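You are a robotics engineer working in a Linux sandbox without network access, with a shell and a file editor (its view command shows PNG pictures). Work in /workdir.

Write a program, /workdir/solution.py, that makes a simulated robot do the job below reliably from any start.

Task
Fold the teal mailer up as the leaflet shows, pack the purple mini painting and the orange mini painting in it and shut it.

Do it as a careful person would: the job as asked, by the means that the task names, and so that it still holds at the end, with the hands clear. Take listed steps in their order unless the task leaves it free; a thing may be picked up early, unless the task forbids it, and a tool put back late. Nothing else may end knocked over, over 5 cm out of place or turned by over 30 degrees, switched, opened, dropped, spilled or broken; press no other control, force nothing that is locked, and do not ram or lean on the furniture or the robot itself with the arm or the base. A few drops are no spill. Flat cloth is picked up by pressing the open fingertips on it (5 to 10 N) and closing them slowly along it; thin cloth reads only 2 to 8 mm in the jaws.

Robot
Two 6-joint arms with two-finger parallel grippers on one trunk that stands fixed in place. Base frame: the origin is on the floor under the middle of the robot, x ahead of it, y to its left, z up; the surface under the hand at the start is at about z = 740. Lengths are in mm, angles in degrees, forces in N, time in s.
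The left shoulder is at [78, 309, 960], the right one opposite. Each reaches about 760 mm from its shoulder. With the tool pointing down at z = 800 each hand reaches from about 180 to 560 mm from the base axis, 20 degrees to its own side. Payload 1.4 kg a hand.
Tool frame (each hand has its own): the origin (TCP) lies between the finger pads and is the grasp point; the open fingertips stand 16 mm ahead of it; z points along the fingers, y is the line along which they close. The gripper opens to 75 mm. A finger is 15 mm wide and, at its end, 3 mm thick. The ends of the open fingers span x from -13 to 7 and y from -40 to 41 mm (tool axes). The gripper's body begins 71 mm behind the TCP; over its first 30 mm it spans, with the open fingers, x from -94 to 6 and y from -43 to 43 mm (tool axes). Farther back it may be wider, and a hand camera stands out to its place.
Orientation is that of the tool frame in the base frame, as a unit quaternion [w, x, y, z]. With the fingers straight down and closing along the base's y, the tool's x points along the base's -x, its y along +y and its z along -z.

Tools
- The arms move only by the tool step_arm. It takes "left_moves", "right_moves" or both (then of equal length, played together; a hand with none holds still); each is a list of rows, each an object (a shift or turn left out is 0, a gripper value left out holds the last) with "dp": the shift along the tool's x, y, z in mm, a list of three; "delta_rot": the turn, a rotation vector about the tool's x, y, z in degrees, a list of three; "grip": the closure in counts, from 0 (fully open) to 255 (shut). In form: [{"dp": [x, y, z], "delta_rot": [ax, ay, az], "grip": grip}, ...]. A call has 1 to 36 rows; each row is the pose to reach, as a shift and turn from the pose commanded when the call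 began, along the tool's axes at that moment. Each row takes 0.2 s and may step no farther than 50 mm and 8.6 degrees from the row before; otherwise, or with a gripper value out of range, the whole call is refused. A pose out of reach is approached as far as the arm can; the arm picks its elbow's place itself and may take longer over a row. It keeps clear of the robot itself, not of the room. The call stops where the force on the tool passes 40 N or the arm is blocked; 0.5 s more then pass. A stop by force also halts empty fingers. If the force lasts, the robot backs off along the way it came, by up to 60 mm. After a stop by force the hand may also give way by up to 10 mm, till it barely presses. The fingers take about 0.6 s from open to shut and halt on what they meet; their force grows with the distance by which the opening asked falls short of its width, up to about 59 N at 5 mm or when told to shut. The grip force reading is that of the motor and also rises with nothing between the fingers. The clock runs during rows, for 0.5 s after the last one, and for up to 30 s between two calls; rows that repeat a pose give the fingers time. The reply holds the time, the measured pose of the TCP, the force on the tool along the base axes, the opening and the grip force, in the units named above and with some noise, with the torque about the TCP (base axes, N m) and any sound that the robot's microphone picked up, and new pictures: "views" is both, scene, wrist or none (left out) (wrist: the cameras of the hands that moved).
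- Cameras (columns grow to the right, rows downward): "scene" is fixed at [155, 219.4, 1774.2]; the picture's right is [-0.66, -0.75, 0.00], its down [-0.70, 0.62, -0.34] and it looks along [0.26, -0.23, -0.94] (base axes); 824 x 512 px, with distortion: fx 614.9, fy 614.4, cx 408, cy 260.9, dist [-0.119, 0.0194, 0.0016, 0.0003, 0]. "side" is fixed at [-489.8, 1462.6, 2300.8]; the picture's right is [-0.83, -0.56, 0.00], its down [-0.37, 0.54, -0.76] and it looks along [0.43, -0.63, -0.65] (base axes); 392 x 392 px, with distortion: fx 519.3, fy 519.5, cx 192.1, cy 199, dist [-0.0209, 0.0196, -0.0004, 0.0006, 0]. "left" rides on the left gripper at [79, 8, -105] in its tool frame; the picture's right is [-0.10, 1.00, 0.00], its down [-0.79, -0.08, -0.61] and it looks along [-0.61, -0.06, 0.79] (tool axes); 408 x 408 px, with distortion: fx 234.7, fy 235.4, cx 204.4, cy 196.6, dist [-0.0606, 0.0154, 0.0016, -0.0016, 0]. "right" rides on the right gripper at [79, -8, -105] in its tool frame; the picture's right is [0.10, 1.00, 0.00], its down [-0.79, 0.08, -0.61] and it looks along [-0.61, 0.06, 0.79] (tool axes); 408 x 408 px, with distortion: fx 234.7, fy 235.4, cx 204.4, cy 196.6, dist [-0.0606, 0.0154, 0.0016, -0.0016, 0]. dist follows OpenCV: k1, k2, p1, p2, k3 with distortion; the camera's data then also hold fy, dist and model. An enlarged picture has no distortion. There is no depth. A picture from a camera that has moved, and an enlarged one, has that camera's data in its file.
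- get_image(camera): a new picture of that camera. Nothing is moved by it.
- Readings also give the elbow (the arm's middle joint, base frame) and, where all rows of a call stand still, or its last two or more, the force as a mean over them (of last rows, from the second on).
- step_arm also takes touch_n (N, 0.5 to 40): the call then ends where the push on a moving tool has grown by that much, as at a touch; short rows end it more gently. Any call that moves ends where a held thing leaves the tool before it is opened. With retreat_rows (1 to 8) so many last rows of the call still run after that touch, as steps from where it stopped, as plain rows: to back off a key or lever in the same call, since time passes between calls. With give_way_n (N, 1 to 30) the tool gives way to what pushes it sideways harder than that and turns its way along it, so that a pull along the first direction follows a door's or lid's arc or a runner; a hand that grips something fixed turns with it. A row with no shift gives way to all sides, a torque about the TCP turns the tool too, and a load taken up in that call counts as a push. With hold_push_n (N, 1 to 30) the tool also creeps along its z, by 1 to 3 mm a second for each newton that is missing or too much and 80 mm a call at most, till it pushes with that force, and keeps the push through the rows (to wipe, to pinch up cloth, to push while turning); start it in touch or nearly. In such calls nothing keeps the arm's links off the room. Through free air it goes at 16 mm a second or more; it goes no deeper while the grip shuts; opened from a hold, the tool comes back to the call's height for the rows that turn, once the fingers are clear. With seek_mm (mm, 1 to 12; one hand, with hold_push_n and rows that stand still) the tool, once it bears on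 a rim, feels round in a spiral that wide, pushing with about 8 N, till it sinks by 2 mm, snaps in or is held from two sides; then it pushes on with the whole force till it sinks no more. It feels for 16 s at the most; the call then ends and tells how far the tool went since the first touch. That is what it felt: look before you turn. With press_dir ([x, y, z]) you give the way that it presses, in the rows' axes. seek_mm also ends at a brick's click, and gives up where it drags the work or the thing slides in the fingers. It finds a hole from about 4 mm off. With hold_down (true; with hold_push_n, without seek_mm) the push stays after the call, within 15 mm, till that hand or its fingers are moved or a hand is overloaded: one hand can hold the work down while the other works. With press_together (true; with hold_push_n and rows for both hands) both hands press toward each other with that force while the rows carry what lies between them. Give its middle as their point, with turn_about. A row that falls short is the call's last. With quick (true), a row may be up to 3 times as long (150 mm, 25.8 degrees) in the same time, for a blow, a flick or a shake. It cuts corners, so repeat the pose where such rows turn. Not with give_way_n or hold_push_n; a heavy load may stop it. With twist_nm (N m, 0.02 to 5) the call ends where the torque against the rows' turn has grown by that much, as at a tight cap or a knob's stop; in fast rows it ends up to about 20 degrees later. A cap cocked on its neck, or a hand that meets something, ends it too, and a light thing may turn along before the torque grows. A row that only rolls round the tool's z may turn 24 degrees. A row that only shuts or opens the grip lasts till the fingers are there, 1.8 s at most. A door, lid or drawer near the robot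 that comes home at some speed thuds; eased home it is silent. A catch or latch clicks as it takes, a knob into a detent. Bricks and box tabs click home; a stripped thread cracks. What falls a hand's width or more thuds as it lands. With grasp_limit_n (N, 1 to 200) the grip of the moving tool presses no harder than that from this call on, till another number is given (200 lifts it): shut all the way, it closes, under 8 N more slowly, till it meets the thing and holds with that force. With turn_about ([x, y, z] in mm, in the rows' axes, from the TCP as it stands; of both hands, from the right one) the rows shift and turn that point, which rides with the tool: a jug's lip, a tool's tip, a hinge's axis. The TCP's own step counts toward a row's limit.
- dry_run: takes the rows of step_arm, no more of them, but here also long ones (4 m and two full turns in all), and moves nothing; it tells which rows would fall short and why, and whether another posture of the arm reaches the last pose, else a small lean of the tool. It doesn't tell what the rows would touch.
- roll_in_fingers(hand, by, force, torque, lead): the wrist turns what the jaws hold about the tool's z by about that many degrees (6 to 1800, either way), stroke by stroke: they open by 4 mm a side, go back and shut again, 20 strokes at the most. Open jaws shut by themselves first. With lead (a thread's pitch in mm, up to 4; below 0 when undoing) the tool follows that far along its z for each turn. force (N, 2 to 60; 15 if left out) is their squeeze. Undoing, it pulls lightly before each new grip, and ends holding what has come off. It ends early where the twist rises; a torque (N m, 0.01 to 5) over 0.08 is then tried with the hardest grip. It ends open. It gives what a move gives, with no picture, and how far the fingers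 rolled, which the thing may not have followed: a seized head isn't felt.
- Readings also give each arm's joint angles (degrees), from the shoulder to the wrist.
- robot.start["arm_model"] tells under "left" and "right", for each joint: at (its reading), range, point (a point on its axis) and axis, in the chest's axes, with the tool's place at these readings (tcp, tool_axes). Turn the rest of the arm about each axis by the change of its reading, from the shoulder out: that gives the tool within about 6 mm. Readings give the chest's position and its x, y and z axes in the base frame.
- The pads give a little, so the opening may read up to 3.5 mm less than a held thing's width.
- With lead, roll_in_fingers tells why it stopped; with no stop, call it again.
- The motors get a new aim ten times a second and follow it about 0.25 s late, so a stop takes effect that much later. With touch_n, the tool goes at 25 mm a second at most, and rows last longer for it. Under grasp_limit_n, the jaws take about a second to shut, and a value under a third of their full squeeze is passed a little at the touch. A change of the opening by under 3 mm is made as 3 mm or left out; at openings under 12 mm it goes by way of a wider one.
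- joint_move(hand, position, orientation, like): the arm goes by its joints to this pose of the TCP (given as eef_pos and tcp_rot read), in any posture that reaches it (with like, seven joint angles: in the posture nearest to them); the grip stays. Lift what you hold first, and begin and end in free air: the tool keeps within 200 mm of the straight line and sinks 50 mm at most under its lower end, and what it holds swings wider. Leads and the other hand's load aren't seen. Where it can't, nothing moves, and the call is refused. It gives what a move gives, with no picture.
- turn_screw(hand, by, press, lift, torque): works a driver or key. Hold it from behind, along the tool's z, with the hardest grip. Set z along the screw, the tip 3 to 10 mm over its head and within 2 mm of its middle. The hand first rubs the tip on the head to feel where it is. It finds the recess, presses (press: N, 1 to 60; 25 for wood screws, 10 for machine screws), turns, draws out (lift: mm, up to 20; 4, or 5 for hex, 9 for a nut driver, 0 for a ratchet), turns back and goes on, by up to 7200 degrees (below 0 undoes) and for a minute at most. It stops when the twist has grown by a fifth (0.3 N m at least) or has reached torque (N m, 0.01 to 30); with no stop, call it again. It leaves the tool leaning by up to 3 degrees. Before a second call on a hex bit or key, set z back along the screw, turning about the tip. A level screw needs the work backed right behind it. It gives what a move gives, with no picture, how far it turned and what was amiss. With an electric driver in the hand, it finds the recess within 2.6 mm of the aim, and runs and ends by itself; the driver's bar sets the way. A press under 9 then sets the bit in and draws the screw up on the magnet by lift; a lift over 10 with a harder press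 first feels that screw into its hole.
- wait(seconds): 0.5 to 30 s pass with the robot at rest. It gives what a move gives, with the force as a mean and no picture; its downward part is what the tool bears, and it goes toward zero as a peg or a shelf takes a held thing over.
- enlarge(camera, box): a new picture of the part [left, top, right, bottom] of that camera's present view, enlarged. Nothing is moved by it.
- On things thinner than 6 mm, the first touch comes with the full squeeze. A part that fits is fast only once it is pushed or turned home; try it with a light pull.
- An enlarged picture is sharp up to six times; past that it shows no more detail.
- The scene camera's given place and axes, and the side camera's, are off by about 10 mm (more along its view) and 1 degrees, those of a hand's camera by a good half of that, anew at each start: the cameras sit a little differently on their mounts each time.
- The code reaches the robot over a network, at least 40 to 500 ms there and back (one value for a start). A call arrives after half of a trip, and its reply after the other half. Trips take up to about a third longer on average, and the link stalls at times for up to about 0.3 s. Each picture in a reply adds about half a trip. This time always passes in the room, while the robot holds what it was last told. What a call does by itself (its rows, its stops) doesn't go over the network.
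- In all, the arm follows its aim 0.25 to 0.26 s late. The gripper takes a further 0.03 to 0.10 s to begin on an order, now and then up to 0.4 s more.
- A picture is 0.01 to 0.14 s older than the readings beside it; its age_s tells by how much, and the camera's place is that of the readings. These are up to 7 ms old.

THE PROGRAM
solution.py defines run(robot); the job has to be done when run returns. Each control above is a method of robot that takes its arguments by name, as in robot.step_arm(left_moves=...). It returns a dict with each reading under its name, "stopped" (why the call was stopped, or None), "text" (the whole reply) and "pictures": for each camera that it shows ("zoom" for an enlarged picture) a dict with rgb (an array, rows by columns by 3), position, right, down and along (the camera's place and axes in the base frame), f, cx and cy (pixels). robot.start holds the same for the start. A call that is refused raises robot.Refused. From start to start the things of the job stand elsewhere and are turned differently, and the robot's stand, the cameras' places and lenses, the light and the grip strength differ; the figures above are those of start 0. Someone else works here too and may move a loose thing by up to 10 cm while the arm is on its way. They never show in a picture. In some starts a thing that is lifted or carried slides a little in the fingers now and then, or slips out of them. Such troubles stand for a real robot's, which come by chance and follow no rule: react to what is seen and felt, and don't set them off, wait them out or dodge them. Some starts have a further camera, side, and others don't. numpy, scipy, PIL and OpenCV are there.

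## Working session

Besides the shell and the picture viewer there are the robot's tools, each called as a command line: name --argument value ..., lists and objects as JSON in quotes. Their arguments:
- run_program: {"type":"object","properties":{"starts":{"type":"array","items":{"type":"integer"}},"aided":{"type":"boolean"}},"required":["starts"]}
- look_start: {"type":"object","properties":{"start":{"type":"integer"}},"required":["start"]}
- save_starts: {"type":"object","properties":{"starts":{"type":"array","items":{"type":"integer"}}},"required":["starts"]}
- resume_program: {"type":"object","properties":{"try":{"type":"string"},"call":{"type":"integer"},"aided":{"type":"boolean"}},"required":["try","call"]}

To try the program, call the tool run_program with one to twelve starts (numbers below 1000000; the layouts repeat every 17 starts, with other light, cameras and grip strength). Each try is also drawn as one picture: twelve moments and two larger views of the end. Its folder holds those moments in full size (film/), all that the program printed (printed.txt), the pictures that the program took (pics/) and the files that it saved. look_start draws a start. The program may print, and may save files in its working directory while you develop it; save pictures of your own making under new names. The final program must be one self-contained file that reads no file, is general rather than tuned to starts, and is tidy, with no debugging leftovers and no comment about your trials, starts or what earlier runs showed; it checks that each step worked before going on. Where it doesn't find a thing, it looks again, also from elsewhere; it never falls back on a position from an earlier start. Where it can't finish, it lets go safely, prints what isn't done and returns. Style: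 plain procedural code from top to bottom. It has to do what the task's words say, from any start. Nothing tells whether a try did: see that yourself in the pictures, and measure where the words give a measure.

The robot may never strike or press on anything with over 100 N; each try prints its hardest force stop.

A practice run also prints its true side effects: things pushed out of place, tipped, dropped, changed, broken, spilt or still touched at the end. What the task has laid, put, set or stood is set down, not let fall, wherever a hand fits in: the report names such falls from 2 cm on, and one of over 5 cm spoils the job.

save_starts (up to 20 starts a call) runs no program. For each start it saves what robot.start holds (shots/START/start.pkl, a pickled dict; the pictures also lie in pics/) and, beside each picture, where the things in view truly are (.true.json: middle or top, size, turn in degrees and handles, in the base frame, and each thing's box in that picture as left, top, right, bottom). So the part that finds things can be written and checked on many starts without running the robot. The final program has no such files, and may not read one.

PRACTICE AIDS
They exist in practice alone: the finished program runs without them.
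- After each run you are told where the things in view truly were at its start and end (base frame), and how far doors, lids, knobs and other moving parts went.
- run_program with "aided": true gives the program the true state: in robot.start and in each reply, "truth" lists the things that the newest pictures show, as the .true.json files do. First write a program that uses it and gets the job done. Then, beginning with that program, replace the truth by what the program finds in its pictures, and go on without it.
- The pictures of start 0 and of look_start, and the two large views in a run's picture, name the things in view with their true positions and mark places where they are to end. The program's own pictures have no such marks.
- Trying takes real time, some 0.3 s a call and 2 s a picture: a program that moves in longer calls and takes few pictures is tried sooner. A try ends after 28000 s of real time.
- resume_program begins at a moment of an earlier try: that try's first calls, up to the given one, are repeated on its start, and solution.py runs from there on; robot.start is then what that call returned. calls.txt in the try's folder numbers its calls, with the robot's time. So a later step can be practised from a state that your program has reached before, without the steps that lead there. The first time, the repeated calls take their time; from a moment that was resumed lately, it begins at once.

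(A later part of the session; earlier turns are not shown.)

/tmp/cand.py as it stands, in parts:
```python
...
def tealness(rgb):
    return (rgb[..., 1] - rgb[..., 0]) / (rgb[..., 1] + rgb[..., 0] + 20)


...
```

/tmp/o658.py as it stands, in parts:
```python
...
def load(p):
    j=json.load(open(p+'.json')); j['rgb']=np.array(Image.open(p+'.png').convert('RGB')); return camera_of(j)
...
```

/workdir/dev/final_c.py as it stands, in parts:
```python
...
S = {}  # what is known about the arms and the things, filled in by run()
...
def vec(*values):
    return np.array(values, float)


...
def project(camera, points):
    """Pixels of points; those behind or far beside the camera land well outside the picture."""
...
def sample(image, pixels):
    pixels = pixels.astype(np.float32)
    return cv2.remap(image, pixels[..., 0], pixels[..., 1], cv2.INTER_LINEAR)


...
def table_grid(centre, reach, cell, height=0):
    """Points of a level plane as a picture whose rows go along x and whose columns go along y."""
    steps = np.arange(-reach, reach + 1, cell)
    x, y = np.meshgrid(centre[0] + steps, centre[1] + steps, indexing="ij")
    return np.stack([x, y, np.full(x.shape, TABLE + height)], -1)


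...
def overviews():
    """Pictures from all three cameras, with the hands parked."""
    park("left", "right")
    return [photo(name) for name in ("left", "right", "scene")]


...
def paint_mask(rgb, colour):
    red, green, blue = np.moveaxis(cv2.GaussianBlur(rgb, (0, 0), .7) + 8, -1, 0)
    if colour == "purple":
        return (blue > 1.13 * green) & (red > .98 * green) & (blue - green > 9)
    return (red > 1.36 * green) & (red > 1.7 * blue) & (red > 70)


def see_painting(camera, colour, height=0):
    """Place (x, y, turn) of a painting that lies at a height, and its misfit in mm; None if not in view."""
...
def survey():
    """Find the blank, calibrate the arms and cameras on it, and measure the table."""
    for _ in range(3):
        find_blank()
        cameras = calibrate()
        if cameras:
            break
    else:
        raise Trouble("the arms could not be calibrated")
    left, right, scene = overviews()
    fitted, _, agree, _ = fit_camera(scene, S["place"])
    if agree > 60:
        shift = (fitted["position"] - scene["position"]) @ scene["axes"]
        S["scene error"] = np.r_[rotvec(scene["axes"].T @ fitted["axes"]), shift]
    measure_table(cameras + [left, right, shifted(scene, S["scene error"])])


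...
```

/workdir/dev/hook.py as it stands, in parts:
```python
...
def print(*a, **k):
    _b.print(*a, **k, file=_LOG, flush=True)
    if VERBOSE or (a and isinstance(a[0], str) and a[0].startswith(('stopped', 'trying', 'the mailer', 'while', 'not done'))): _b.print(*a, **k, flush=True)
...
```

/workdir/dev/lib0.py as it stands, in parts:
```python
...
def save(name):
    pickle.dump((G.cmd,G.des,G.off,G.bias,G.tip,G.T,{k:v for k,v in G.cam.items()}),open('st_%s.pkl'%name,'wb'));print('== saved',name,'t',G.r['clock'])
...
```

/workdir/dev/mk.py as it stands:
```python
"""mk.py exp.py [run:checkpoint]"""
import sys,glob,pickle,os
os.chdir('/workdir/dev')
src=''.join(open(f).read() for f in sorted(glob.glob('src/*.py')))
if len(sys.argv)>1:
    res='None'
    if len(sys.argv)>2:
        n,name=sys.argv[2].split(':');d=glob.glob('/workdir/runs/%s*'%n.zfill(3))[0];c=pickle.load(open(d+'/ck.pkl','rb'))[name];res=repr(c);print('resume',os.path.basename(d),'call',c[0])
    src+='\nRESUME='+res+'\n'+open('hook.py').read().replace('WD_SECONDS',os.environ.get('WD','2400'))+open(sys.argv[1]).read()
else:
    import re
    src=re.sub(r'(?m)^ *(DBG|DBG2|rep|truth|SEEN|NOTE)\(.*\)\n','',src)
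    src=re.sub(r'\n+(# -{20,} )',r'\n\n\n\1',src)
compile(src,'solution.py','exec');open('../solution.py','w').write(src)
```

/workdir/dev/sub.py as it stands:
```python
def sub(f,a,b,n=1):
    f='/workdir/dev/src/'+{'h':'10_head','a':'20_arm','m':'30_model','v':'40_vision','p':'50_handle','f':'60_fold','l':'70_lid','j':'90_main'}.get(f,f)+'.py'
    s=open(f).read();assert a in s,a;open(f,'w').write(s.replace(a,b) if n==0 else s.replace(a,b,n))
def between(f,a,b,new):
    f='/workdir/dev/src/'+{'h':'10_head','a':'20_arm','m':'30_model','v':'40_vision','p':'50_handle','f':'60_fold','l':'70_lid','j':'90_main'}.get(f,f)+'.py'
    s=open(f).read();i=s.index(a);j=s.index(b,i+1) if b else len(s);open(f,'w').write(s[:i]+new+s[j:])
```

```bash
cd /workdir; sed -n '40,100p' runs/118_start142/calls.txt | tr '\n' ';'; echo; ls runs/118_start142/pics/*.png | sed 's/.*\///' | tr '\n' ' ' | cut -c1-900; echo; grep -n "def see_painting" -A62 dev/src/40_vision.py; grep -n "^PAINTING\|^CORNERS\|^HUES" dev/src/*
```

```text
40 73.4 s get_image;41 76.9 s step_arm;42 77.2 s get_image;43 81.7 s step_arm;44 87.2 s step_arm;45 88.4 s step_arm;46 88.7 s get_image;47 89.0 s get_image;48 89.4 s get_image;49 90.1 s get_image;50 90.5 s get_image;51 91.0 s get_image;52 91.3 s get_image;53 93.3 s step_arm;54 93.5 s get_image;55 94.0 s get_image;56 96.2 s step_arm;57 96.4 s get_image;58 96.8 s get_image;59 99.4 s step_arm;60 99.7 s get_image;61 100.1 s get_image;62 100.5 s get_image;63 105.4 s step_arm;64 105.7 s get_image;65 107.0 s step_arm;66 108.1 s step_arm;67 109.2 s step_arm;68 110.1 s step_arm;69 111.1 s step_arm;70 112.5 s step_arm;71 115.3 s step_arm;72 116.5 s step_arm;73 122.1 s step_arm;74 123.9 s step_arm;75 125.3 s step_arm;76 126.5 s step_arm;77 128.9 s step_arm;78 129.1 s get_image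;79 129.6 s get_image;80 130.0 s get_image;81 132.0 s step_arm;82 132.2 s get_image;83 132.6 s get_image;84 134.8 s step_arm;85 135.1 s get_image;86 135.5 s get_image;87 138.1 s step_arm;88 138.4 s get_image;89 138.9 s get_image;90 139.3 s get_image;91 144.4 s step_arm;92 144.6 s get_image;93 148.2 s step_arm;94 148.5 s get_image;95 148.9 s get_image;96 150.8 s step_arm;97 151.1 s get_image;98 151.5 s get_image;99 153.6 s step_arm;100 153.9 s get_image;
000_left.png 000_right.png 000_scene.png 000_side.png 003_left.png 004_right.png 006_scene.png 009_left.png 011_left.png 014_left.png 016_left.png 019_left.png 022_left.png 024_left.png 027_left.png 029_left.png 033_right.png 036_right.png 038_right.png 041_right.png 043_right.png 046_right.png 048_right.png 051_right.png 053_right.png 059_left.png 060_right.png 061_scene.png 062_right.png 063_scene.png 064_right.png 065_scene.png 067_right.png 068_scene.png 070_right.png 071_scene.png 073_right.png 074_right.png 075_scene.png 077_right.png 095_right.png 096_right.png 097_scene.png 099_right.png 100_scene.png 102_right.png 103_scene.png 105_right.png 106_right.png 107_right.png 110_right.png 112_right.png 113_scene.png 115_right.png 116_scene.png 118_right.png 119_scene.png 121_right.png 122_scene.png 124_right.png 125_scene.png 127_right.png 128_scene.png 130_right.png 132_right.png 133

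351:def see_painting(camera, colour, height=0):
352-    """Place (x, y, turn) of a painting that lies at a height, and its misfit in mm; None if not in view."""
353-    mask = paint_mask(camera["rgb"], colour).astype(np.uint8)
354-    grid = table_grid((400, -60), 480, 3, height + PAINTING[2] / 2)
355-    pixels = project(camera, grid)
356-    flat = cv2.morphologyEx(sample(mask, pixels), cv2.MORPH_CLOSE, np.ones((7, 7)))
357-    flat[grid[..., 0] < S["table"]["near"] - 60] = 0
358-    count, labels, stats, _ = cv2.connectedComponentsWithStats(flat)
359-    if count < 2 or stats[1:, 4].max() < 200:
360-        return None
361-    blob = labels == 1 + stats[1:, 4].argmax()
362-    (x, y), _, turn = cv2.minAreaRect(grid[blob][:, :2].astype(np.float32))
363-    region = np.zeros_like(mask)
364-    cv2.fillConvexPoly(region, cv2.convexHull(np.int32(pixels[cv2.dilate(blob.astype(np.uint8), np.ones((5, 5))) > 0])), 1)
365-    ways = np.array([(cos(a), sin(a)) for a in range(0, 360, 10)]).T
366-    spots = np.argwhere(mask & region)[:, ::-1]
367-    extent = (spots @ ways).max(0)
368-    beyond = sample(camera["rgb"], (spots[(spots @ ways).argmax(0)] + 4 * ways.T)[None])[0]
369-    hidden = np.ptp(beyond, axis=1) < .18 * beyond.max(1) + 3
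370-    scale = np.linalg.norm(camera["position"] - (x, y, TABLE)) / camera["focal"][0]
371-
372-    def errors(v):
373-        """Where the robot or the picture's edge hides a side, the painting may reach farther than it is seen to."""
374-        corners = CORNERS @ rot([0, 0, v[2]]).T + (v[0], v[1], TABLE + height)
375-        excess = ((project(camera, corners) @ ways).max(0) - extent) * scale
376-        return np.where(hidden & (excess > 0), .01 * excess, excess)
377-
378-    fit = min((least_squares(errors, [x, y, turn + quarter], loss="soft_l1", f_scale=1.5) for quarter in (0, 90)),
379-              key=lambda result: result.cost)
380-    return fit.x, np.sqrt(np.mean(fit.fun ** 2)) + 20 * max(0, hidden.mean() - .55)
381-
382-
dev/src/40_vision.py:340:PAINTING = vec(102, 51, 18)
dev/src/40_vision.py:341:CORNERS = vec(*[(x, y, z) for x in (-.5, .5) for y in (-.5, .5) for z in (0, 1)]) * PAINTING
```

View /workdir/runs/118_start142/film.png

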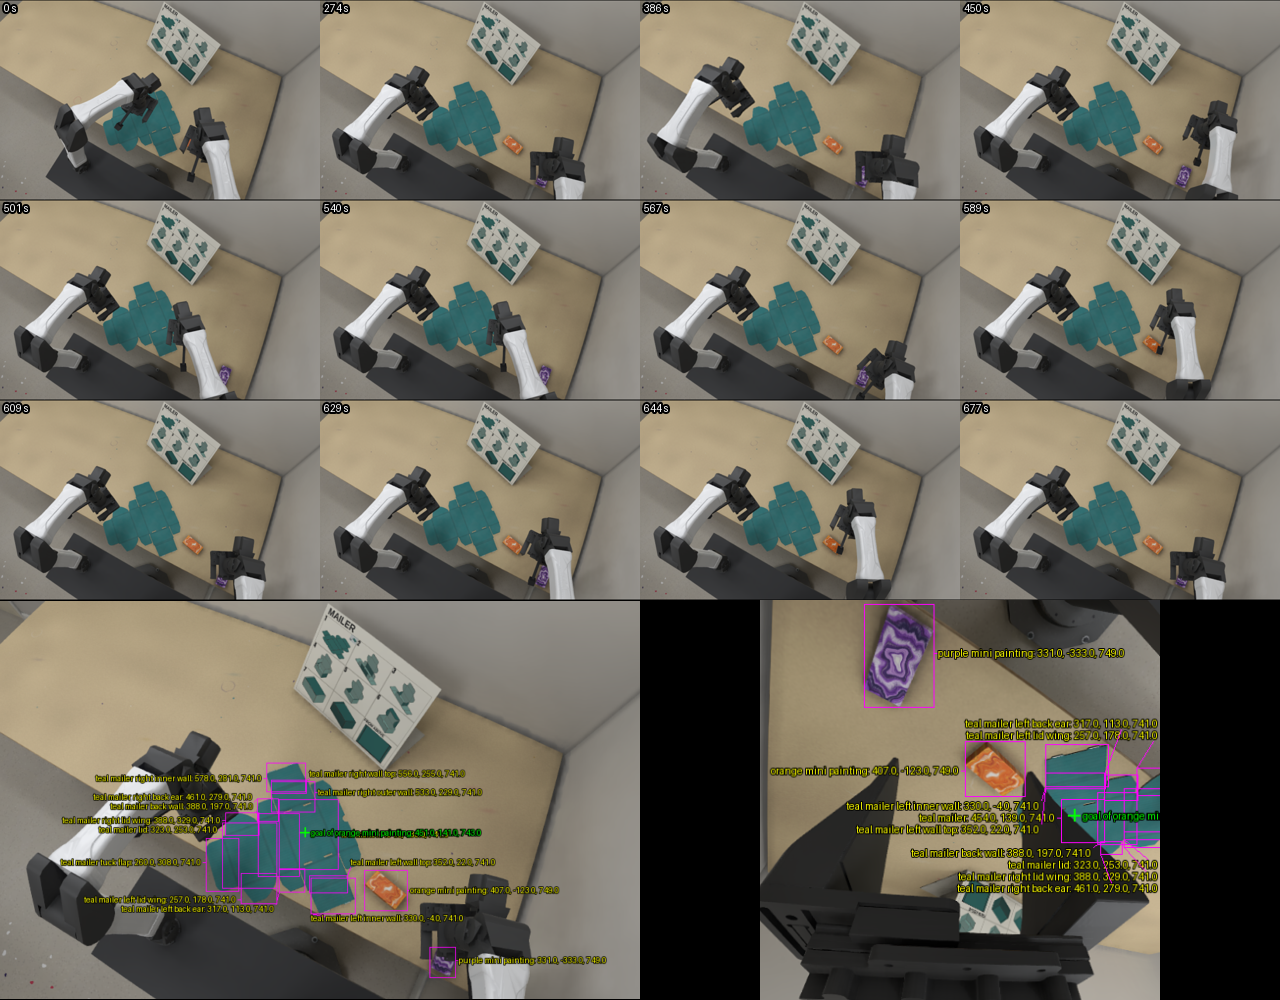

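```bash
cd /workdir; sed -n 336,350p dev/src/40_vision.py; grep -n "^def paint_mask" -B2 -A16 dev/src/*.py | head -5; cp dev/final_c.py /tmp/cand.py; cat > /tmp/pm.py <<'EOF'
import sys; sys.path.insert(0, '/tmp')
from cand import *
from PIL import Image
tiles = []
for n in ('096_right', '097_scene', '099_right', '102_right', '105_right', '110_right'):
    rgb = np.array(Image.open('/workdir/runs/118_start142/pics/%s.png' % n).convert('RGB'))
    m = paint_mask(rgb.astype(np.float32), 'orange')
    o = rgb.copy(); o[m > 0] = (255, 0, 255)
    tiles.append(np.vstack([cv2.resize(a, (330 if 'right' in n else 400, 330)) for a in (rgb, o)]))
Image.fromarray(np.hstack(tiles)).save('/tmp/m.png')
EOF
python3 /tmp/pm.py; grep -n "^def photo" -A14 dev/src/*.py; grep -n "^def camera_of" -A10 dev/src/*.py
```

```text
# ---------------------------------------------------------------- the paintings

PAINTING = vec(102, 51, 18)
CORNERS = vec(*[(x, y, z) for x in (-.5, .5) for y in (-.5, .5) for z in (0, 1)]) * PAINTING


def paint_mask(rgb, colour):
    red, green, blue = np.moveaxis(cv2.GaussianBlur(rgb, (0, 0), .7) + 8, -1, 0)
    if colour == "purple":
        return (blue > 1.13 * green) & (red > .98 * green) & (blue - green > 9)
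    return (red > 1.36 * green) & (red > 1.7 * blue) & (red > 70)


dev/src/40_vision.py-342-
dev/src/40_vision.py-343-
dev/src/40_vision.py:344:def paint_mask(rgb, colour):
dev/src/40_vision.py-345-    red, green, blue = np.moveaxis(cv2.GaussianBlur(rgb, (0, 0), .7) + 8, -1, 0)
dev/src/40_vision.py-346-    if colour == "purple":
dev/src/40_vision.py:22:def photo(name):
dev/src/40_vision.py-23-    """A new picture with the best known place of its camera."""
dev/src/40_vision.py-24-    camera = camera_of(S["robot"].get_image(camera=name)["pictures"][name])
dev/src/40_vision.py-25-    if name == "scene":
dev/src/40_vision.py-26-        return shifted(camera, S["scene error"])
dev/src/40_vision.py-27-    tcp, axes = read_pose(name)
dev/src/40_vision.py-28-    camera.update(joints=read_joints(name), in_tool=(axes.T @ (camera["position"] - tcp), axes.T @ camera["axes"]))
dev/src/40_vision.py-29-    return mounted(camera, name, S[name]["zero"], S[name]["mount"])
dev/src/40_vision.py-30-
dev/src/40_vision.py-31-
dev/src/40_vision.py-32-def project(camera, points):
dev/src/40_vision.py-33-    """Pixels of points; those behind or far beside the camera land well outside the picture."""
dev/src/40_vision.py-34-    local = (points - camera["position"]) @ camera["axes"]
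dev/src/40_vision.py-35-    depth = np.maximum(local[..., 2], 5)
dev/src/40_vision.py-36-    x, y = local[..., 0] / depth, local[..., 1] / depth
dev/src/40_vision.py:3:def camera_of(picture):
dev/src/40_vision.py-4-    u, _, v = np.linalg.svd(np.column_stack([picture["right"], picture["down"], picture["along"]]))
dev/src/40_vision.py-5-    return dict(position=vec(*picture["position"]), axes=u @ v, rgb=picture["rgb"].astype(np.float32),
dev/src/40_vision.py-6-                focal=vec(picture["f"], picture.get("fy", picture["f"])), centre=vec(picture["cx"], picture["cy"]),
dev/src/40_vision.py-7-                dist=picture.get("dist", [0] * 5))
dev/src/40_vision.py-8-
dev/src/40_vision.py-9-
dev/src/40_vision.py-10-def shifted(camera, change):
dev/src/40_vision.py-11-    """The camera turned about and shifted along its own axes."""
dev/src/40_vision.py-12-    return dict(camera, axes=camera["axes"] @ rot(change[:3]), position=camera["position"] + camera["axes"] @ change[3:])
dev/src/40_vision.py-13-
```

View /tmp/m.png

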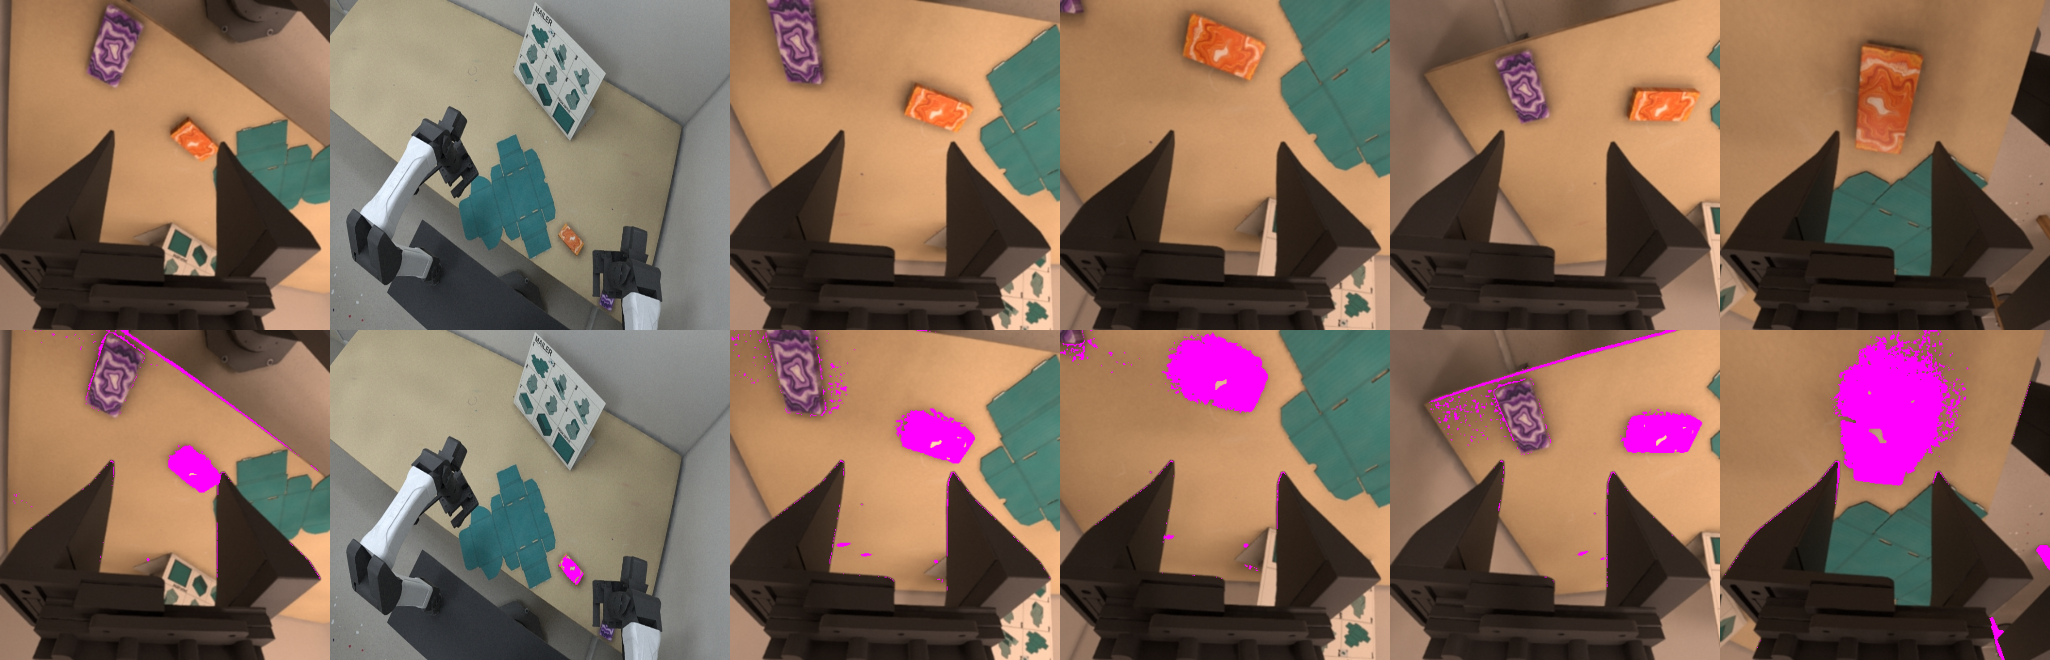

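```bash
cd /workdir; sed -n 40,135p dev/src/40_vision.py; grep -n "def measure_table" -A40 dev/src/40_vision.py; grep -n "def overviews" -A16 dev/src/*.py
```

```text
    bent = np.stack([x * scale + 2 * p1 * xy + p2 * (r2 + 2 * np.minimum(x * x, 2)),
                     y * scale + 2 * p2 * xy + p1 * (r2 + 2 * np.minimum(y * y, 2))], -1)
    return camera["centre"] + camera["focal"] * bent


def sample(image, pixels):
    pixels = pixels.astype(np.float32)
    return cv2.remap(image, pixels[..., 0], pixels[..., 1], cv2.INTER_LINEAR)


def tealness(rgb):
    return (rgb[..., 1] - rgb[..., 0]) / (rgb[..., 1] + rgb[..., 0] + 20)


def card_vote(rgb):
    """1 where a pixel shows teal card, -1 where it shows something else, 0 where it is too dark to tell."""
    return np.where(tealness(rgb) > .12, 1, np.where(rgb[..., 0] > 80, -1, 0)).astype(np.float32)


def table_grid(centre, reach, cell, height=0):
    """Points of a level plane as a picture whose rows go along x and whose columns go along y."""
    steps = np.arange(-reach, reach + 1, cell)
    x, y = np.meshgrid(centre[0] + steps, centre[1] + steps, indexing="ij")
    return np.stack([x, y, np.full(x.shape, TABLE + height)], -1)


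def silhouette(camera, frames):
    """Mask of the pixels that the panels cover."""
    mask = np.zeros(camera["rgb"].shape[:2], np.uint8)
    for name, (axes, shift) in frames.items():
        corners = vec(*PANELS[name][3])
        steps = np.linspace(corners, np.roll(corners, -1, 0), 4, endpoint=False, axis=1).reshape(-1, 2)
        for z in (0, 2 * HALF):
            pixels = project(camera, np.c_[steps, np.full(len(steps), z)] @ axes.T + shift)
            cv2.fillPoly(mask, [np.round(pixels * 8).astype(np.int32)], 255, shift=3)
    return mask


def search_mailer(camera, place, folds, reach, turns):
    """The place within reach of a guess, and among the given turns, where the mailer's shape fits best."""
    cell, size = 5, 300
    seen = card_vote(sample(camera["rgb"], project(camera, table_grid(place, size + reach, cell, 3))))
    above = dict(camera, rgb=np.zeros((400, 400)), axes=DOWN, focal=vec(1, 1) * .5 * (camera["position"][2] - TABLE),
                 centre=vec(200, 200) + .5 * (place[:2] - camera["position"][:2]) * (1, -1), dist=[0] * 5)
    pixels = project(above, table_grid(place, size, cell, 3))
    best = -np.inf, place
    for turn in turns:
        shape = sample(silhouette(above, panel_frames(place + (0, 0, turn), folds)), pixels) / np.float32(255)
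        score = cv2.matchTemplate(seen, 1.5 * shape - .5 * cv2.dilate(shape, np.ones((9, 9))), cv2.TM_CCORR)
        i, j = np.unravel_index(score.argmax(), score.shape)
        best = max(best, (score[i, j] / shape.sum(), place + (i * cell - reach, j * cell - reach, turn)),
                   key=lambda pair: pair[0])
    return best


def rim_pixels(camera, name, axes, shift):
    """Where the middle of a panel's rim lies in a picture, and the directions across it, outward."""
    points, normals = EDGES[name]
    middle, onward, outward = (project(camera, flat @ axes.T + shift)
                               for flat in (points, points + np.cross(UP, normals), points + normals))
    across = (onward - middle)[:, ::-1] * (1, -1)
    across /= np.linalg.norm(across, axis=1)[:, None] + 1e-9
    return middle, across * np.sign(((outward - middle) * across).sum(1))[:, None]


def match_outline(camera, place, folds, reach):
    """Find the mailer's rim against its background within reach pixels of where the model has it."""
    frames = panel_frames(place, folds)
    mask = silhouette(camera, frames)
    offsets = np.arange(-reach - 6, reach + 6.1, .5)
    matches, expected = {}, 0
    for name, (axes, shift) in frames.items():
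        middle, across = rim_pixels(camera, name, axes, shift)
        upper = project(camera, (EDGES[name][0] + UP) @ axes.T + shift)
        points = EDGES[name][0] + np.sign(((upper - middle) * across).sum(1))[:, None] * HALF * UP
        pixels = project(camera, points @ axes.T + shift)
        rim = (sample(mask, (pixels + 2 * across)[None])[0] < 60) & (sample(mask, (pixels - 2 * across)[None])[0] > 200)
        if not rim.any():
            continue
        points, pixels, across = points[rim], pixels[rim], across[rim]
        rgb = sample(camera["rgb"], pixels[:, None] + across[:, None] * offsets[None, :, None])
        teal, red = tealness(rgb), rgb[..., 0]
        plausible = (np.maximum(teal[:, :-24], teal[:, 6:-18]) > .12) & (teal[:, 18:-6] < .02) & (red[:, 18:-6] > 70)
        rise = red[:, 14:-10] - red[:, 10:-14]
        peak = np.clip(np.where(plausible, rise, 0).argmax(1), 1, rise.shape[1] - 2)
        row = np.arange(len(peak))
        before, top, after = (rise[row, peak + k] for k in (-1, 0, 1))
        found = offsets[12 + peak] + np.clip(.25 * (before - after) / np.minimum(before - 2 * top + after, -1e-3), -.3, .3)
        good = plausible[row, peak] & (top > 15)
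        expected += len(points)
        if good.any():
            matches[name] = points[good], (pixels + across * found[:, None])[good], across[good]
    return matches, expected


def misfit(camera, place, folds, matches):
250:def measure_table(cameras):
251-    """The table's near edge, its right edge, and how far ahead it is free."""
252-    cell = 5
253-    grid = table_grid((450, -50), 600, cell)
254-    xs, ys = grid[:, 0, 0], grid[0, :, 1]
255-    blank = np.zeros(grid.shape[:2], np.uint8)
256-    for name, (axes, shift) in panel_frames(S["place"], {}).items():
257-        corners = np.pad(vec(*PANELS[name][3]), ((0, 0), (0, 1))) @ axes.T + shift
258-        cv2.fillPoly(blank, [np.int32((corners[:, 1::-1] - (ys[0], xs[0])) / cell)], 1)
259-    beside = cv2.dilate(blank, np.ones((13, 13))) > cv2.dilate(blank, np.ones((7, 7)))
260-    free = blank > 0
261-    for camera in cameras:
262-        rgb = sample(camera["rgb"], project(camera, grid))
263-        tint = np.log((rgb[..., ::2] + 5) / (rgb[..., 1:2] + 5))
264-        lit = (rgb[..., 0] > 80) & (tint[..., 1] < -.1) & (tint[..., 0] > -.05)
265-        if (lit & beside).sum() > 50:
266-            free |= lit & (np.linalg.norm(tint - np.median(tint[lit & beside], 0), axis=-1) < .09)
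267-        free |= (paint_mask(rgb, "purple") | paint_mask(rgb, "orange")) & (grid[..., 0] > 450)
268-    free = cv2.morphologyEx(free.astype(np.uint8), cv2.MORPH_CLOSE, np.ones((5, 5)))
269-    free = cv2.morphologyEx(free, cv2.MORPH_OPEN, np.ones((5, 5))) > 0
270-    middle = free[:, (ys > -130) & (ys < 190)]
271-    near = xs[np.argmax(middle.mean(1) > .3)]
272-    far = xs[np.argmax(((middle.mean(1) < .75) & (xs > 560)) | (xs > 850))]
273-    right = ys[np.argmax(free[(xs > near + 60) & (xs < 560)].mean(0) > .25)]
274-    S["table"] = dict(near=near, far=far, right=right)
275-
276-
277-def hangs_on(name, ancestor):
278-    return name is not None and (name == ancestor or hangs_on(PANELS[name][0], ancestor))
279-
280-
281-def scan_fold(camera, name):
282-    """The angle of a fold at which the teal faces that it moves end where the picture's teal ends."""
283-    teal, votes = np.clip(tealness(camera["rgb"]) / .25, 0, 1), card_vote(camera["rgb"])
284-
285-    def score(angle):
286-        frames = panel_frames(S["place"], dict(S["folds"], **{name: angle}))
287-        total = .02 * votes[silhouette(camera, frames) > 0].sum() - .03 * abs(angle - fold(name))
288-        for part, (axes, shift) in frames.items():
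289-            if hangs_on(part, name):
290-                facing = np.sign((camera["position"] - shift) @ axes[:, 2])
dev/src/40_vision.py:228:def overviews():
dev/src/40_vision.py-229-    """Pictures from all three cameras, with the hands parked."""
dev/src/40_vision.py-230-    park("left", "right")
dev/src/40_vision.py-231-    return [photo(name) for name in ("left", "right", "scene")]
dev/src/40_vision.py-232-
dev/src/40_vision.py-233-
dev/src/40_vision.py-234-def find_blank():
dev/src/40_vision.py-235-    """Find the flat blank anywhere on the table."""
dev/src/40_vision.py-236-    for _ in range(3):
dev/src/40_vision.py-237-        found = [(*search_mailer(camera, vec(380, 100, 0), {}, 300, range(-180, 180, 6)), camera) for camera in overviews()]
dev/src/40_vision.py-238-        score, S["place"], _ = max(found, key=lambda entry: entry[0])
dev/src/40_vision.py-239-        if score > .5:
dev/src/40_vision.py-240-            return
dev/src/40_vision.py-241-        for hand in SIDE:
dev/src/40_vision.py-242-            travel(hand, way((330, 60 * SIDE[hand], 960), DOWN, OPEN))
dev/src/40_vision.py-243-            score, S["place"] = search_mailer(photo(hand), vec(380, 100, 0), {}, 300, range(-180, 180, 6))
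dev/src/40_vision.py-244-            park(hand)
```

```bash
cd /workdir; ls shots | wc -l; ls shots | tr '\n' ' '; cat > /tmp/cast.py <<'EOF'
import sys, glob, json; sys.path.insert(0, '/tmp')
from cand import *
from PIL import Image
np.set_printoptions(precision=2, suppress=True, linewidth=160)
def stats(f):
    rgb = np.array(Image.open(f).convert('RGB')).astype(np.float32)
    t = tealness(rgb); card = (t > .1) & (rgb[..., 1] > 40)
    k = cv2.morphologyEx(card.astype(np.uint8), cv2.MORPH_OPEN, np.ones((7, 7)))
    ring = (cv2.dilate(k, np.ones((41, 41))) > cv2.dilate(k, np.ones((13, 13)))) & (rgb[..., 0] > 80) & (rgb[..., 2] < .92 * rgb[..., 1])
    if ring.sum() < 200: return None
    m = np.median(rgb[ring], 0)
    return m[0] / m[1], m[2] / m[1], m[0], np.median(t[k > 0])
rows = []
for d in sorted(glob.glob('runs/10[459]_*') + glob.glob('runs/11[58]_*')):
    for cam in ('left', 'right', 'scene'):
        fs = sorted(glob.glob(d + '/pics/*_%s.png' % cam)); fs = fs[::max(1, len(fs) // 8)]
        s = np.array([x for x in map(stats, fs) if x])
        if len(s): rows.append((d[-3:], cam, np.median(s, 0), s.std(0), s.min(0)))
A = np.array([r[2] for r in rows]); print(len(rows))
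print('mean', A.mean(0), 'sd', A.std(0), 'min', A.min(0), 'max', A.max(0)); print('within-run sd', np.median([r[3] for r in rows], 0))
for col in range(4):
    o = np.argsort(A[:, col]); print('col', col)
    for i in [*o[:3], *o[-3:]]: print('  ', rows[i][0], rows[i][1], rows[i][2], 'min', rows[i][4])
EOF
python3 /tmp/cast.py
```

```text
17
0 1 10 11 12 13 14 15 16 2 3 4 5 6 7 8 9 156
mean [  1.12   0.79 159.72   0.29] sd [ 0.04  0.03 14.55  0.02] min [  1.01   0.71 125.     0.21] max [  1.34   0.87 211.5    0.34]
within-run sd [0.01 0.01 9.74 0.01]
col 0
   144 left [  1.01   0.87 136.     0.34] min [  1.01   0.87 124.     0.34]
   104 left [  1.01   0.85 142.     0.34] min [  1.01   0.84 121.     0.34]
   137 left [  1.02   0.81 128.     0.34] min [  1.02   0.81 115.     0.33]
   113 right [  1.2    0.75 184.     0.26] min [  1.15   0.73 161.     0.24]
   108 scene [  1.22   0.76 182.     0.25] min [  1.21   0.74 170.     0.25]
   142 right [  1.34   0.71 207.     0.21] min [  1.33   0.7  195.     0.2 ]
col 1
   115 left [  1.15   0.71 164.5    0.27] min [  1.1    0.7  141.     0.27]
   142 right [  1.34   0.71 207.     0.21] min [  1.33   0.7  195.     0.2 ]
   128 scene [  1.05   0.72 177.     0.31] min [  1.04   0.71 168.     0.28]
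   104 left [  1.01   0.85 142.     0.34] min [  1.01   0.84 121.     0.34]
   100 scene [  1.05   0.86 194.     0.32] min [  1.05   0.84 178.     0.29]
   144 left [  1.01   0.87 136.     0.34] min [  1.01   0.87 124.     0.34]
col 2
   143 right [  1.11   0.78 125.     0.3 ] min [  1.1    0.77 118.     0.29]
   114 left [  1.14   0.78 125.5    0.29] min [  1.14   0.77 120.     0.29]
   137 left [  1.02   0.81 128.     0.34] min [  1.02   0.81 115.     0.33]
   128 right [  1.09   0.81 196.     0.31] min [  1.08   0.79 156.     0.31]
   142 right [  1.34   0.71 207.     0.21] min [  1.33   0.7  195.     0.2 ]
   126 scene [  1.15   0.78 211.5    0.28] min [  1.14   0.78 189.     0.25]
col 3
   142 right [  1.34   0.71 207.     0.21] min [  1.33   0.7  195.     0.2 ]
   131 scene [  1.17   0.75 159.     0.25] min [  1.16   0.75 153.     0.23]
   108 scene [  1.22   0.76 182.     0.25] min [  1.21   0.74 170.     0.25]
   137 left [  1.02   0.81 128.     0.34] min [  1.02   0.81 115.     0.33]
   104 left [  1.01   0.85 142.     0.34] min [  1.01   0.84 121.     0.34]
   144 left [  1.01   0.87 136.     0.34] min [  1.01   0.87 124.     0.34]
```

```bash
cd /workdir/dev; cat > e2.py <<'EOF'
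from sub import *
sub('v', '''    """A new picture with the best known place of its camera."""
    camera = camera_of(S["robot"].get_image(camera=name)["pictures"][name])
''', '''    """A new picture, its colours balanced, with the best known place of its camera."""
    camera = camera_of(S["robot"].get_image(camera=name)["pictures"][name])
    camera["rgb"] *= S["gains"].get(name, 1)
''')
sub('v', '''def find_blank():''', '''def table_gains(camera):
    """Factors for red, green and blue that make the bare table look alike to every camera, in any light."""
    grid = table_grid((430, 0), 400, 8)
    rgb = sample(camera["rgb"], project(camera, grid))
    bare = (abs(grid[..., 0] - 430) < 140) & (rgb[..., 0] > 80) & (tealness(rgb) < .08) & (rgb[..., 2] < .97 * rgb[..., 1])
    return np.clip(TABLE_COLOUR / np.median(rgb[bare], 0), .65, 1.5) if bare.sum() > 100 else 1


def balance_colours():
    S["gains"] = {}
    S["gains"] = dict(zip(CAMERAS, map(table_gains, overviews())))


def find_blank():''')
sub('v', 'for name in ("left", "right", "scene")]', 'for name in CAMERAS]')
sub('v', '''def camera_of(picture):''', '''CAMERAS = "left", "right", "scene"
TABLE_COLOUR = vec(160, 143, 113)


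def camera_of(picture):''')
sub('j', '''    """Find the blank, calibrate the arms and cameras on it, and measure the table."""
''', '''    """Find the blank, calibrate the arms and cameras on it, and measure the table."""
    balance_colours()
''')
EOF
python3 e2.py; head -8 src/40_vision.py; grep -n "camera_of(" src/*.py; python3 mk.py; cp ../solution.py /tmp/cand.py; cp final_c.py ../solution.py; cat ../runs/118_start142/pics/003_left.json | head -c 600; echo
cat > /tmp/bal.py <<'EOF'
import sys, glob, json; sys.path.insert(0, '/tmp')
from cand import *
from PIL import Image
np.set_printoptions(precision=2, suppress=True, linewidth=160)
def cam(f):
    j = json.load(open(f[:-3] + 'json')); j['rgb'] = np.array(Image.open(f).convert('RGB')); return camera_of(j)
G = {}
if __name__ == '__main__':
  for d in sorted(glob.glob('/workdir/runs/10[459]_*') + glob.glob('/workdir/runs/11[58]_*')):
    for name in CAMERAS:
        f = [f for f in sorted(glob.glob(d + '/pics/*_%s.png' % name)) if '/000_' not in f][0]
        G[d, name] = table_gains(cam(f)) * np.ones(3)
  for name in CAMERAS:
    A = np.array([g for (d, n), g in G.items() if n == name]); M = TABLE_COLOUR / A
    print(name, 'table', M.mean(0), 'sd', M.std(0), 'r/g', (M[:, 0] / M[:, 1]).mean().round(3), (M[:, 0] / M[:, 1]).std().round(3), 'b/g', (M[:, 2] / M[:, 1]).mean().round(3), 'gain', A.min(0), A.max(0), 'unit', (A == 1).all(1).sum())
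  import pickle; pickle.dump(G, open('/tmp/G.pkl', 'wb'))
EOF
python3 /tmp/bal.py
```

```text
# ---------------------------------------------------------------- seeing

CAMERAS = "left", "right", "scene"
TABLE_COLOUR = vec(160, 143, 113)


def camera_of(picture):
    u, _, v = np.linalg.svd(np.column_stack([picture["right"], picture["down"], picture["along"]]))
src/40_vision.py:7:def camera_of(picture):
src/40_vision.py:28:    camera = camera_of(S["robot"].get_image(camera=name)["pictures"][name])
{"position": [211.8, 373.5, 1075.1], "right": [0.5045, 0.8632, 0.0164], "down": [0.6231, -0.3771, 0.6853], "along": [0.5977, -0.3355, -0.7281], "f": 234.7, "cx": 204.4, "cy": 196.6, "fy": 235.4, "dist": [-0.0606, 0.0154, 0.0016, -0.0016, 0], "model": "radial", "age_s": 0.104}
left table [158.91 141.6  110.95] sd [16.31 15.57 15.26] r/g 1.124 0.045 b/g 0.782 gain [0.8  0.8  0.76] [1.29 1.25 1.29] unit 0
right table [167.52 148.47 116.32] sd [15.29 12.58 11.61] r/g 1.129 0.046 b/g 0.783 gain [0.79 0.8  0.76] [1.26 1.26 1.28] unit 0
scene table [161.1  142.94 111.35] sd [13.16 12.01 12.17] r/g 1.128 0.04 b/g 0.778 gain [0.78 0.79 0.73] [1.14 1.17 1.23] unit 0
```

```bash
cd /workdir/dev; sed -i 's/vec(160, 143, 113)/vec(162, 144, 113)/' src/40_vision.py; python3 mk.py; cp ../solution.py /tmp/cand.py; cp final_c.py ../solution.py; python3 /tmp/bal.py >/dev/null; cat > /tmp/bal2.py <<'EOF'
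import sys, glob, pickle; sys.path.insert(0, '/tmp')
from bal import *
from multiprocessing import Pool
G = pickle.load(open('/tmp/G.pkl', 'rb')); S['table'] = dict(near=170)
def one(d):
    out = []
    for f in sorted(glob.glob(d + '/pics/*.png')):
        n, name = f.split('/')[-1][:-4].split('_')
        if name not in ('right', 'scene') or not 55 < int(n) < 115: continue
        c = cam(f); b = dict(c, rgb=c['rgb'] * G[d, name].astype(np.float32))
        for colour in ('purple', 'orange'):
            r = [see_painting(x, colour) for x in (c, b)]
            out.append((d[-3:], n, name, colour, *[x[1] if x else 99 for x in r], np.linalg.norm(r[0][0][:2] - r[1][0][:2]) if all(r) else 0))
    return out
with Pool(2) as p: R = sum(p.map(one, sorted({d for d, _ in G})), [])
for name in ('right', 'scene'):
    for colour in ('purple', 'orange'):
        A = np.array([r[4:] for r in R if r[2:4] == (name, colour)])
        print(name, colour, len(A), 'whole before/after', (A[:, :2] < 5).sum(0), 'median misfit', [np.median(a[a < 5]).round(2) for a in A[:, :2].T], 'shift p50/p99', np.percentile(A[(A[:, :2] < 5).all(1), 2], [50, 99]))
print('worse:', [(r[0], r[1], r[2][0], r[3][0], round(r[4], 1), round(r[5], 1)) for r in R if r[4] < 4 and r[5] > 5.5])
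print('142:', [(r[1], r[2][0], round(r[4], 1), round(r[5], 1)) for r in R if r[0] == '142' and r[3] == 'orange'])
EOF
time python3 /tmp/bal2.py | sed 's/np.float64//g'
```

```text
right purple 693 whole before/after [533 539] median misfit [(2.4), (2.44)] shift p50/p99 [0.44 4.26]
right orange 693 whole before/after [498 531] median misfit [(2.73), (2.68)] shift p50/p99 [0.3  3.38]
scene purple 132 whole before/after [82 91] median misfit [(3.3), (3.55)] shift p50/p99 [0.45 3.75]
scene orange 132 whole before/after [100 109] median misfit [(2.85), (2.71)] shift p50/p99 [0.3 1.5]
worse: [('101', '108', 's', 'p', (1.7), 99), ('101', '111', 's', 'p', (1.7), 99), ('119', '085', 's', 'p', (3.4), (5.6)), ('124', '064', 'r', 'o', (4.0), (6.6)), ('142', '097', 's', 'p', (1.3), (12.8)), ('142', '113', 's', 'p', (2.4), (11.0)), ('144', '083', 'r', 'p', (2.6), (6.9)), ('144', '084', 'r', 'p', (2.6), (6.8)), ('146', '083', 'r', 'p', (1.4), (5.7)), ('146', '102', 'r', 'p', (2.2), (10.7)), ('150', '057', 'r', 'p', (3.6), (11.2)), ('150', '059', 'r', 'p', (3.1), (7.3)), ('150', '061', 'r', 'p', (3.8), (10.6))]
142: [('060', 'r', (15.5), (0.9)), ('061', 's', (4.7), (3.5)), ('062', 'r', (14.9), (1.0)), ('063', 's', (4.8), (3.2)), ('064', 'r', (16.0), (0.9)), ('065', 's', (5.0), (3.2)), ('067', 'r', (9.9), (0.9)), ('068', 's', (6.9), (4.2)), ('070', 'r', (15.8), (1.1)), ('071', 's', (6.5), (4.8)), ('073', 'r', (9.1), (2.0)), ('074', 'r', (9.0), (2.0)), ('075', 's', (4.8), (3.1)), ('077', 'r', (4.3), (2.5)), ('095', 'r', (13.6), (1.1)), ('096', 'r', (13.1), (1.1)), ('097', 's', (4.9), (3.1)), ('099', 'r', (9.3), (0.9)), ('100', 's', (6.0), (3.8)), ('102', 'r', (15.6), (1.1)), ('103', 's', (7.3), (5.2)), ('105', 'r', (8.7), (1.7)), ('106', 'r', (9.0), (1.8)), ('107', 'r', (8.8), (1.8)), ('110',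 'r', (28.1), (0.9)), ('112', 'r', (14.5), (0.9)), ('113', 's', (4.7), (3.2))]
real	0m52.909s
user	1m22.713s
sys	0m14.638s
```

```bash
cd /workdir; cat > /tmp/pm.py <<'EOF'
import sys, glob, pickle; sys.path.insert(0, '/tmp')
from bal import *
G = pickle.load(open('/tmp/G.pkl', 'rb')); tiles = []
for s, n in (('150', '057_right'), ('146', '102_right'), ('144', '083_right'), ('142', '097_scene'), ('101', '108_scene')):
    d = [d for d, _ in G if d.endswith(s)][0]; c = cam(d + '/pics/%s.png' % n); g = G[d, n[4:]]; print(s, g)
    col = []
    for rgb in (c['rgb'], c['rgb'] * g.astype(np.float32)):
        m = paint_mask(rgb, 'purple'); o = np.clip(rgb, 0, 255).astype(np.uint8); o[m > 0] = (0, 255, 0)
        col.append(cv2.resize(o, (300 if 'right' in n else 480, 300)))
    tiles.append(np.vstack(col))
Image.fromarray(np.hstack(tiles)).save('/tmp/m.png')
EOF
python3 /tmp/pm.py
```

```text
150 [0.99 0.96 0.93]
146 [1.09 1.06 0.99]
144 [1.1  1.06 1.  ]
142 [1.09 1.04 0.99]
101 [1.11 1.07 1.  ]
```

View /tmp/m.png

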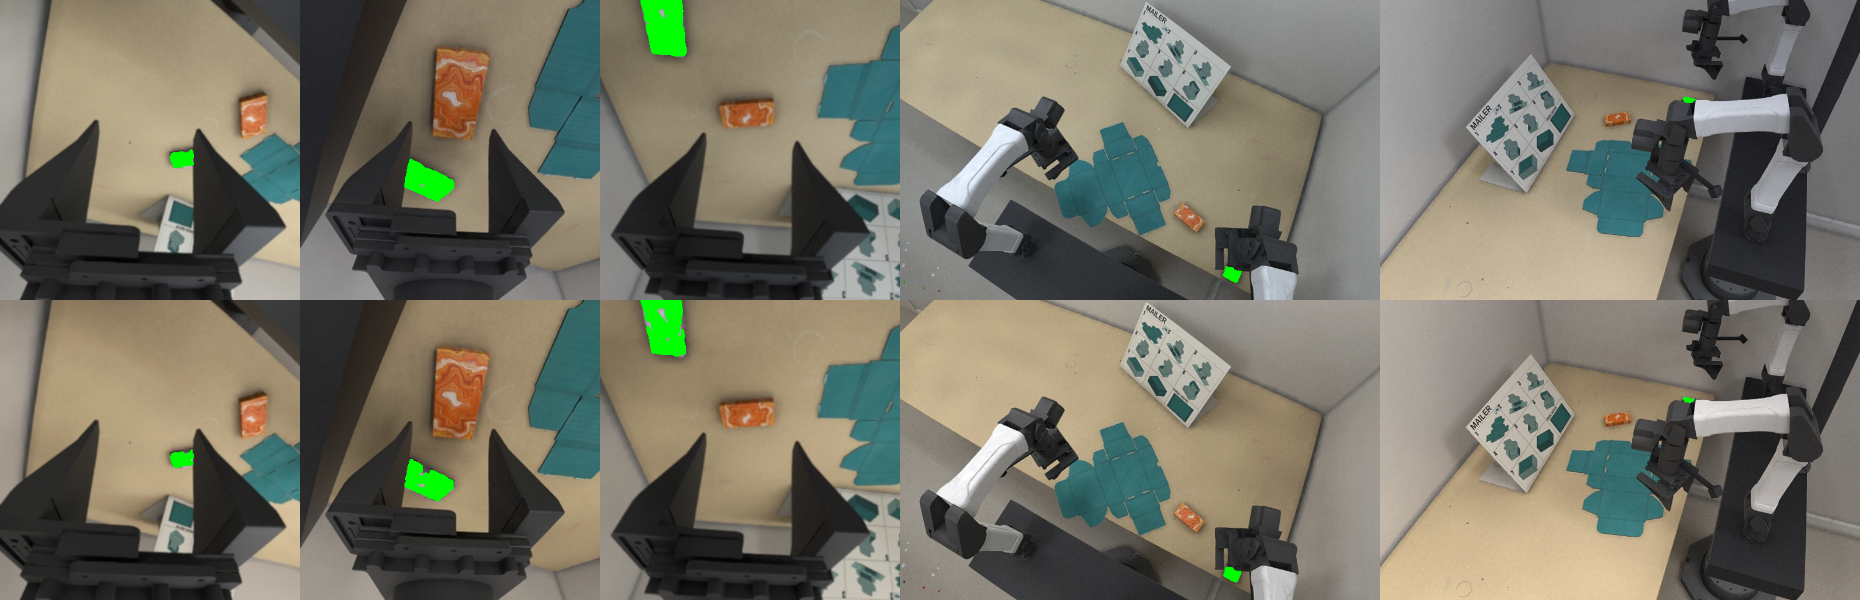

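```bash
cd /workdir/dev; python3 - <<'EOF'
from sub import *
sub('v', '''def balance_colours():
    S["gains"] = {}
''', '''def balance_colours():
    """Measure each camera's gains on a picture taken without any."""
    S["gains"] = {}
''')
EOF
python3 mk.py; python3 /tmp/undef.py; cp ../solution.py final_d.py; md5sum ../solution.py; diff final_c.py final_d.py
```

```text
undefined set()
unused ['run'] dups []
long 0
f42b13070971cdfae7698c3a250ce05e  ../solution.py
592a593,596
> CAMERAS = "left", "right", "scene"
> TABLE_COLOUR = vec(162, 144, 113)
> 
> 
613c617
<     """A new picture with the best known place of its camera."""
---
>     """A new picture, its colours balanced, with the best known place of its camera."""
614a619
>     camera["rgb"] *= S["gains"].get(name, 1)
821c826,840
<     return [photo(name) for name in ("left", "right", "scene")]
---
>     return [photo(name) for name in CAMERAS]
> 
> 
> def table_gains(camera):
>     """Factors for red, green and blue that make the bare table look alike to every camera, in any light."""
>     grid = table_grid((430, 0), 400, 8)
>     rgb = sample(camera["rgb"], project(camera, grid))
>     bare = (abs(grid[..., 0] - 430) < 140) & (rgb[..., 0] > 80) & (tealness(rgb) < .08) & (rgb[..., 2] < .97 * rgb[..., 1])
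>     return np.clip(TABLE_COLOUR / np.median(rgb[bare], 0), .65, 1.5) if bare.sum() > 100 else 1
> 
> 
> def balance_colours():
>     """Measure each camera's gains on a picture taken without any."""
>     S["gains"] = {}
>     S["gains"] = dict(zip(CAMERAS, map(table_gains, overviews())))
1862a1882
>     balance_colours()
```

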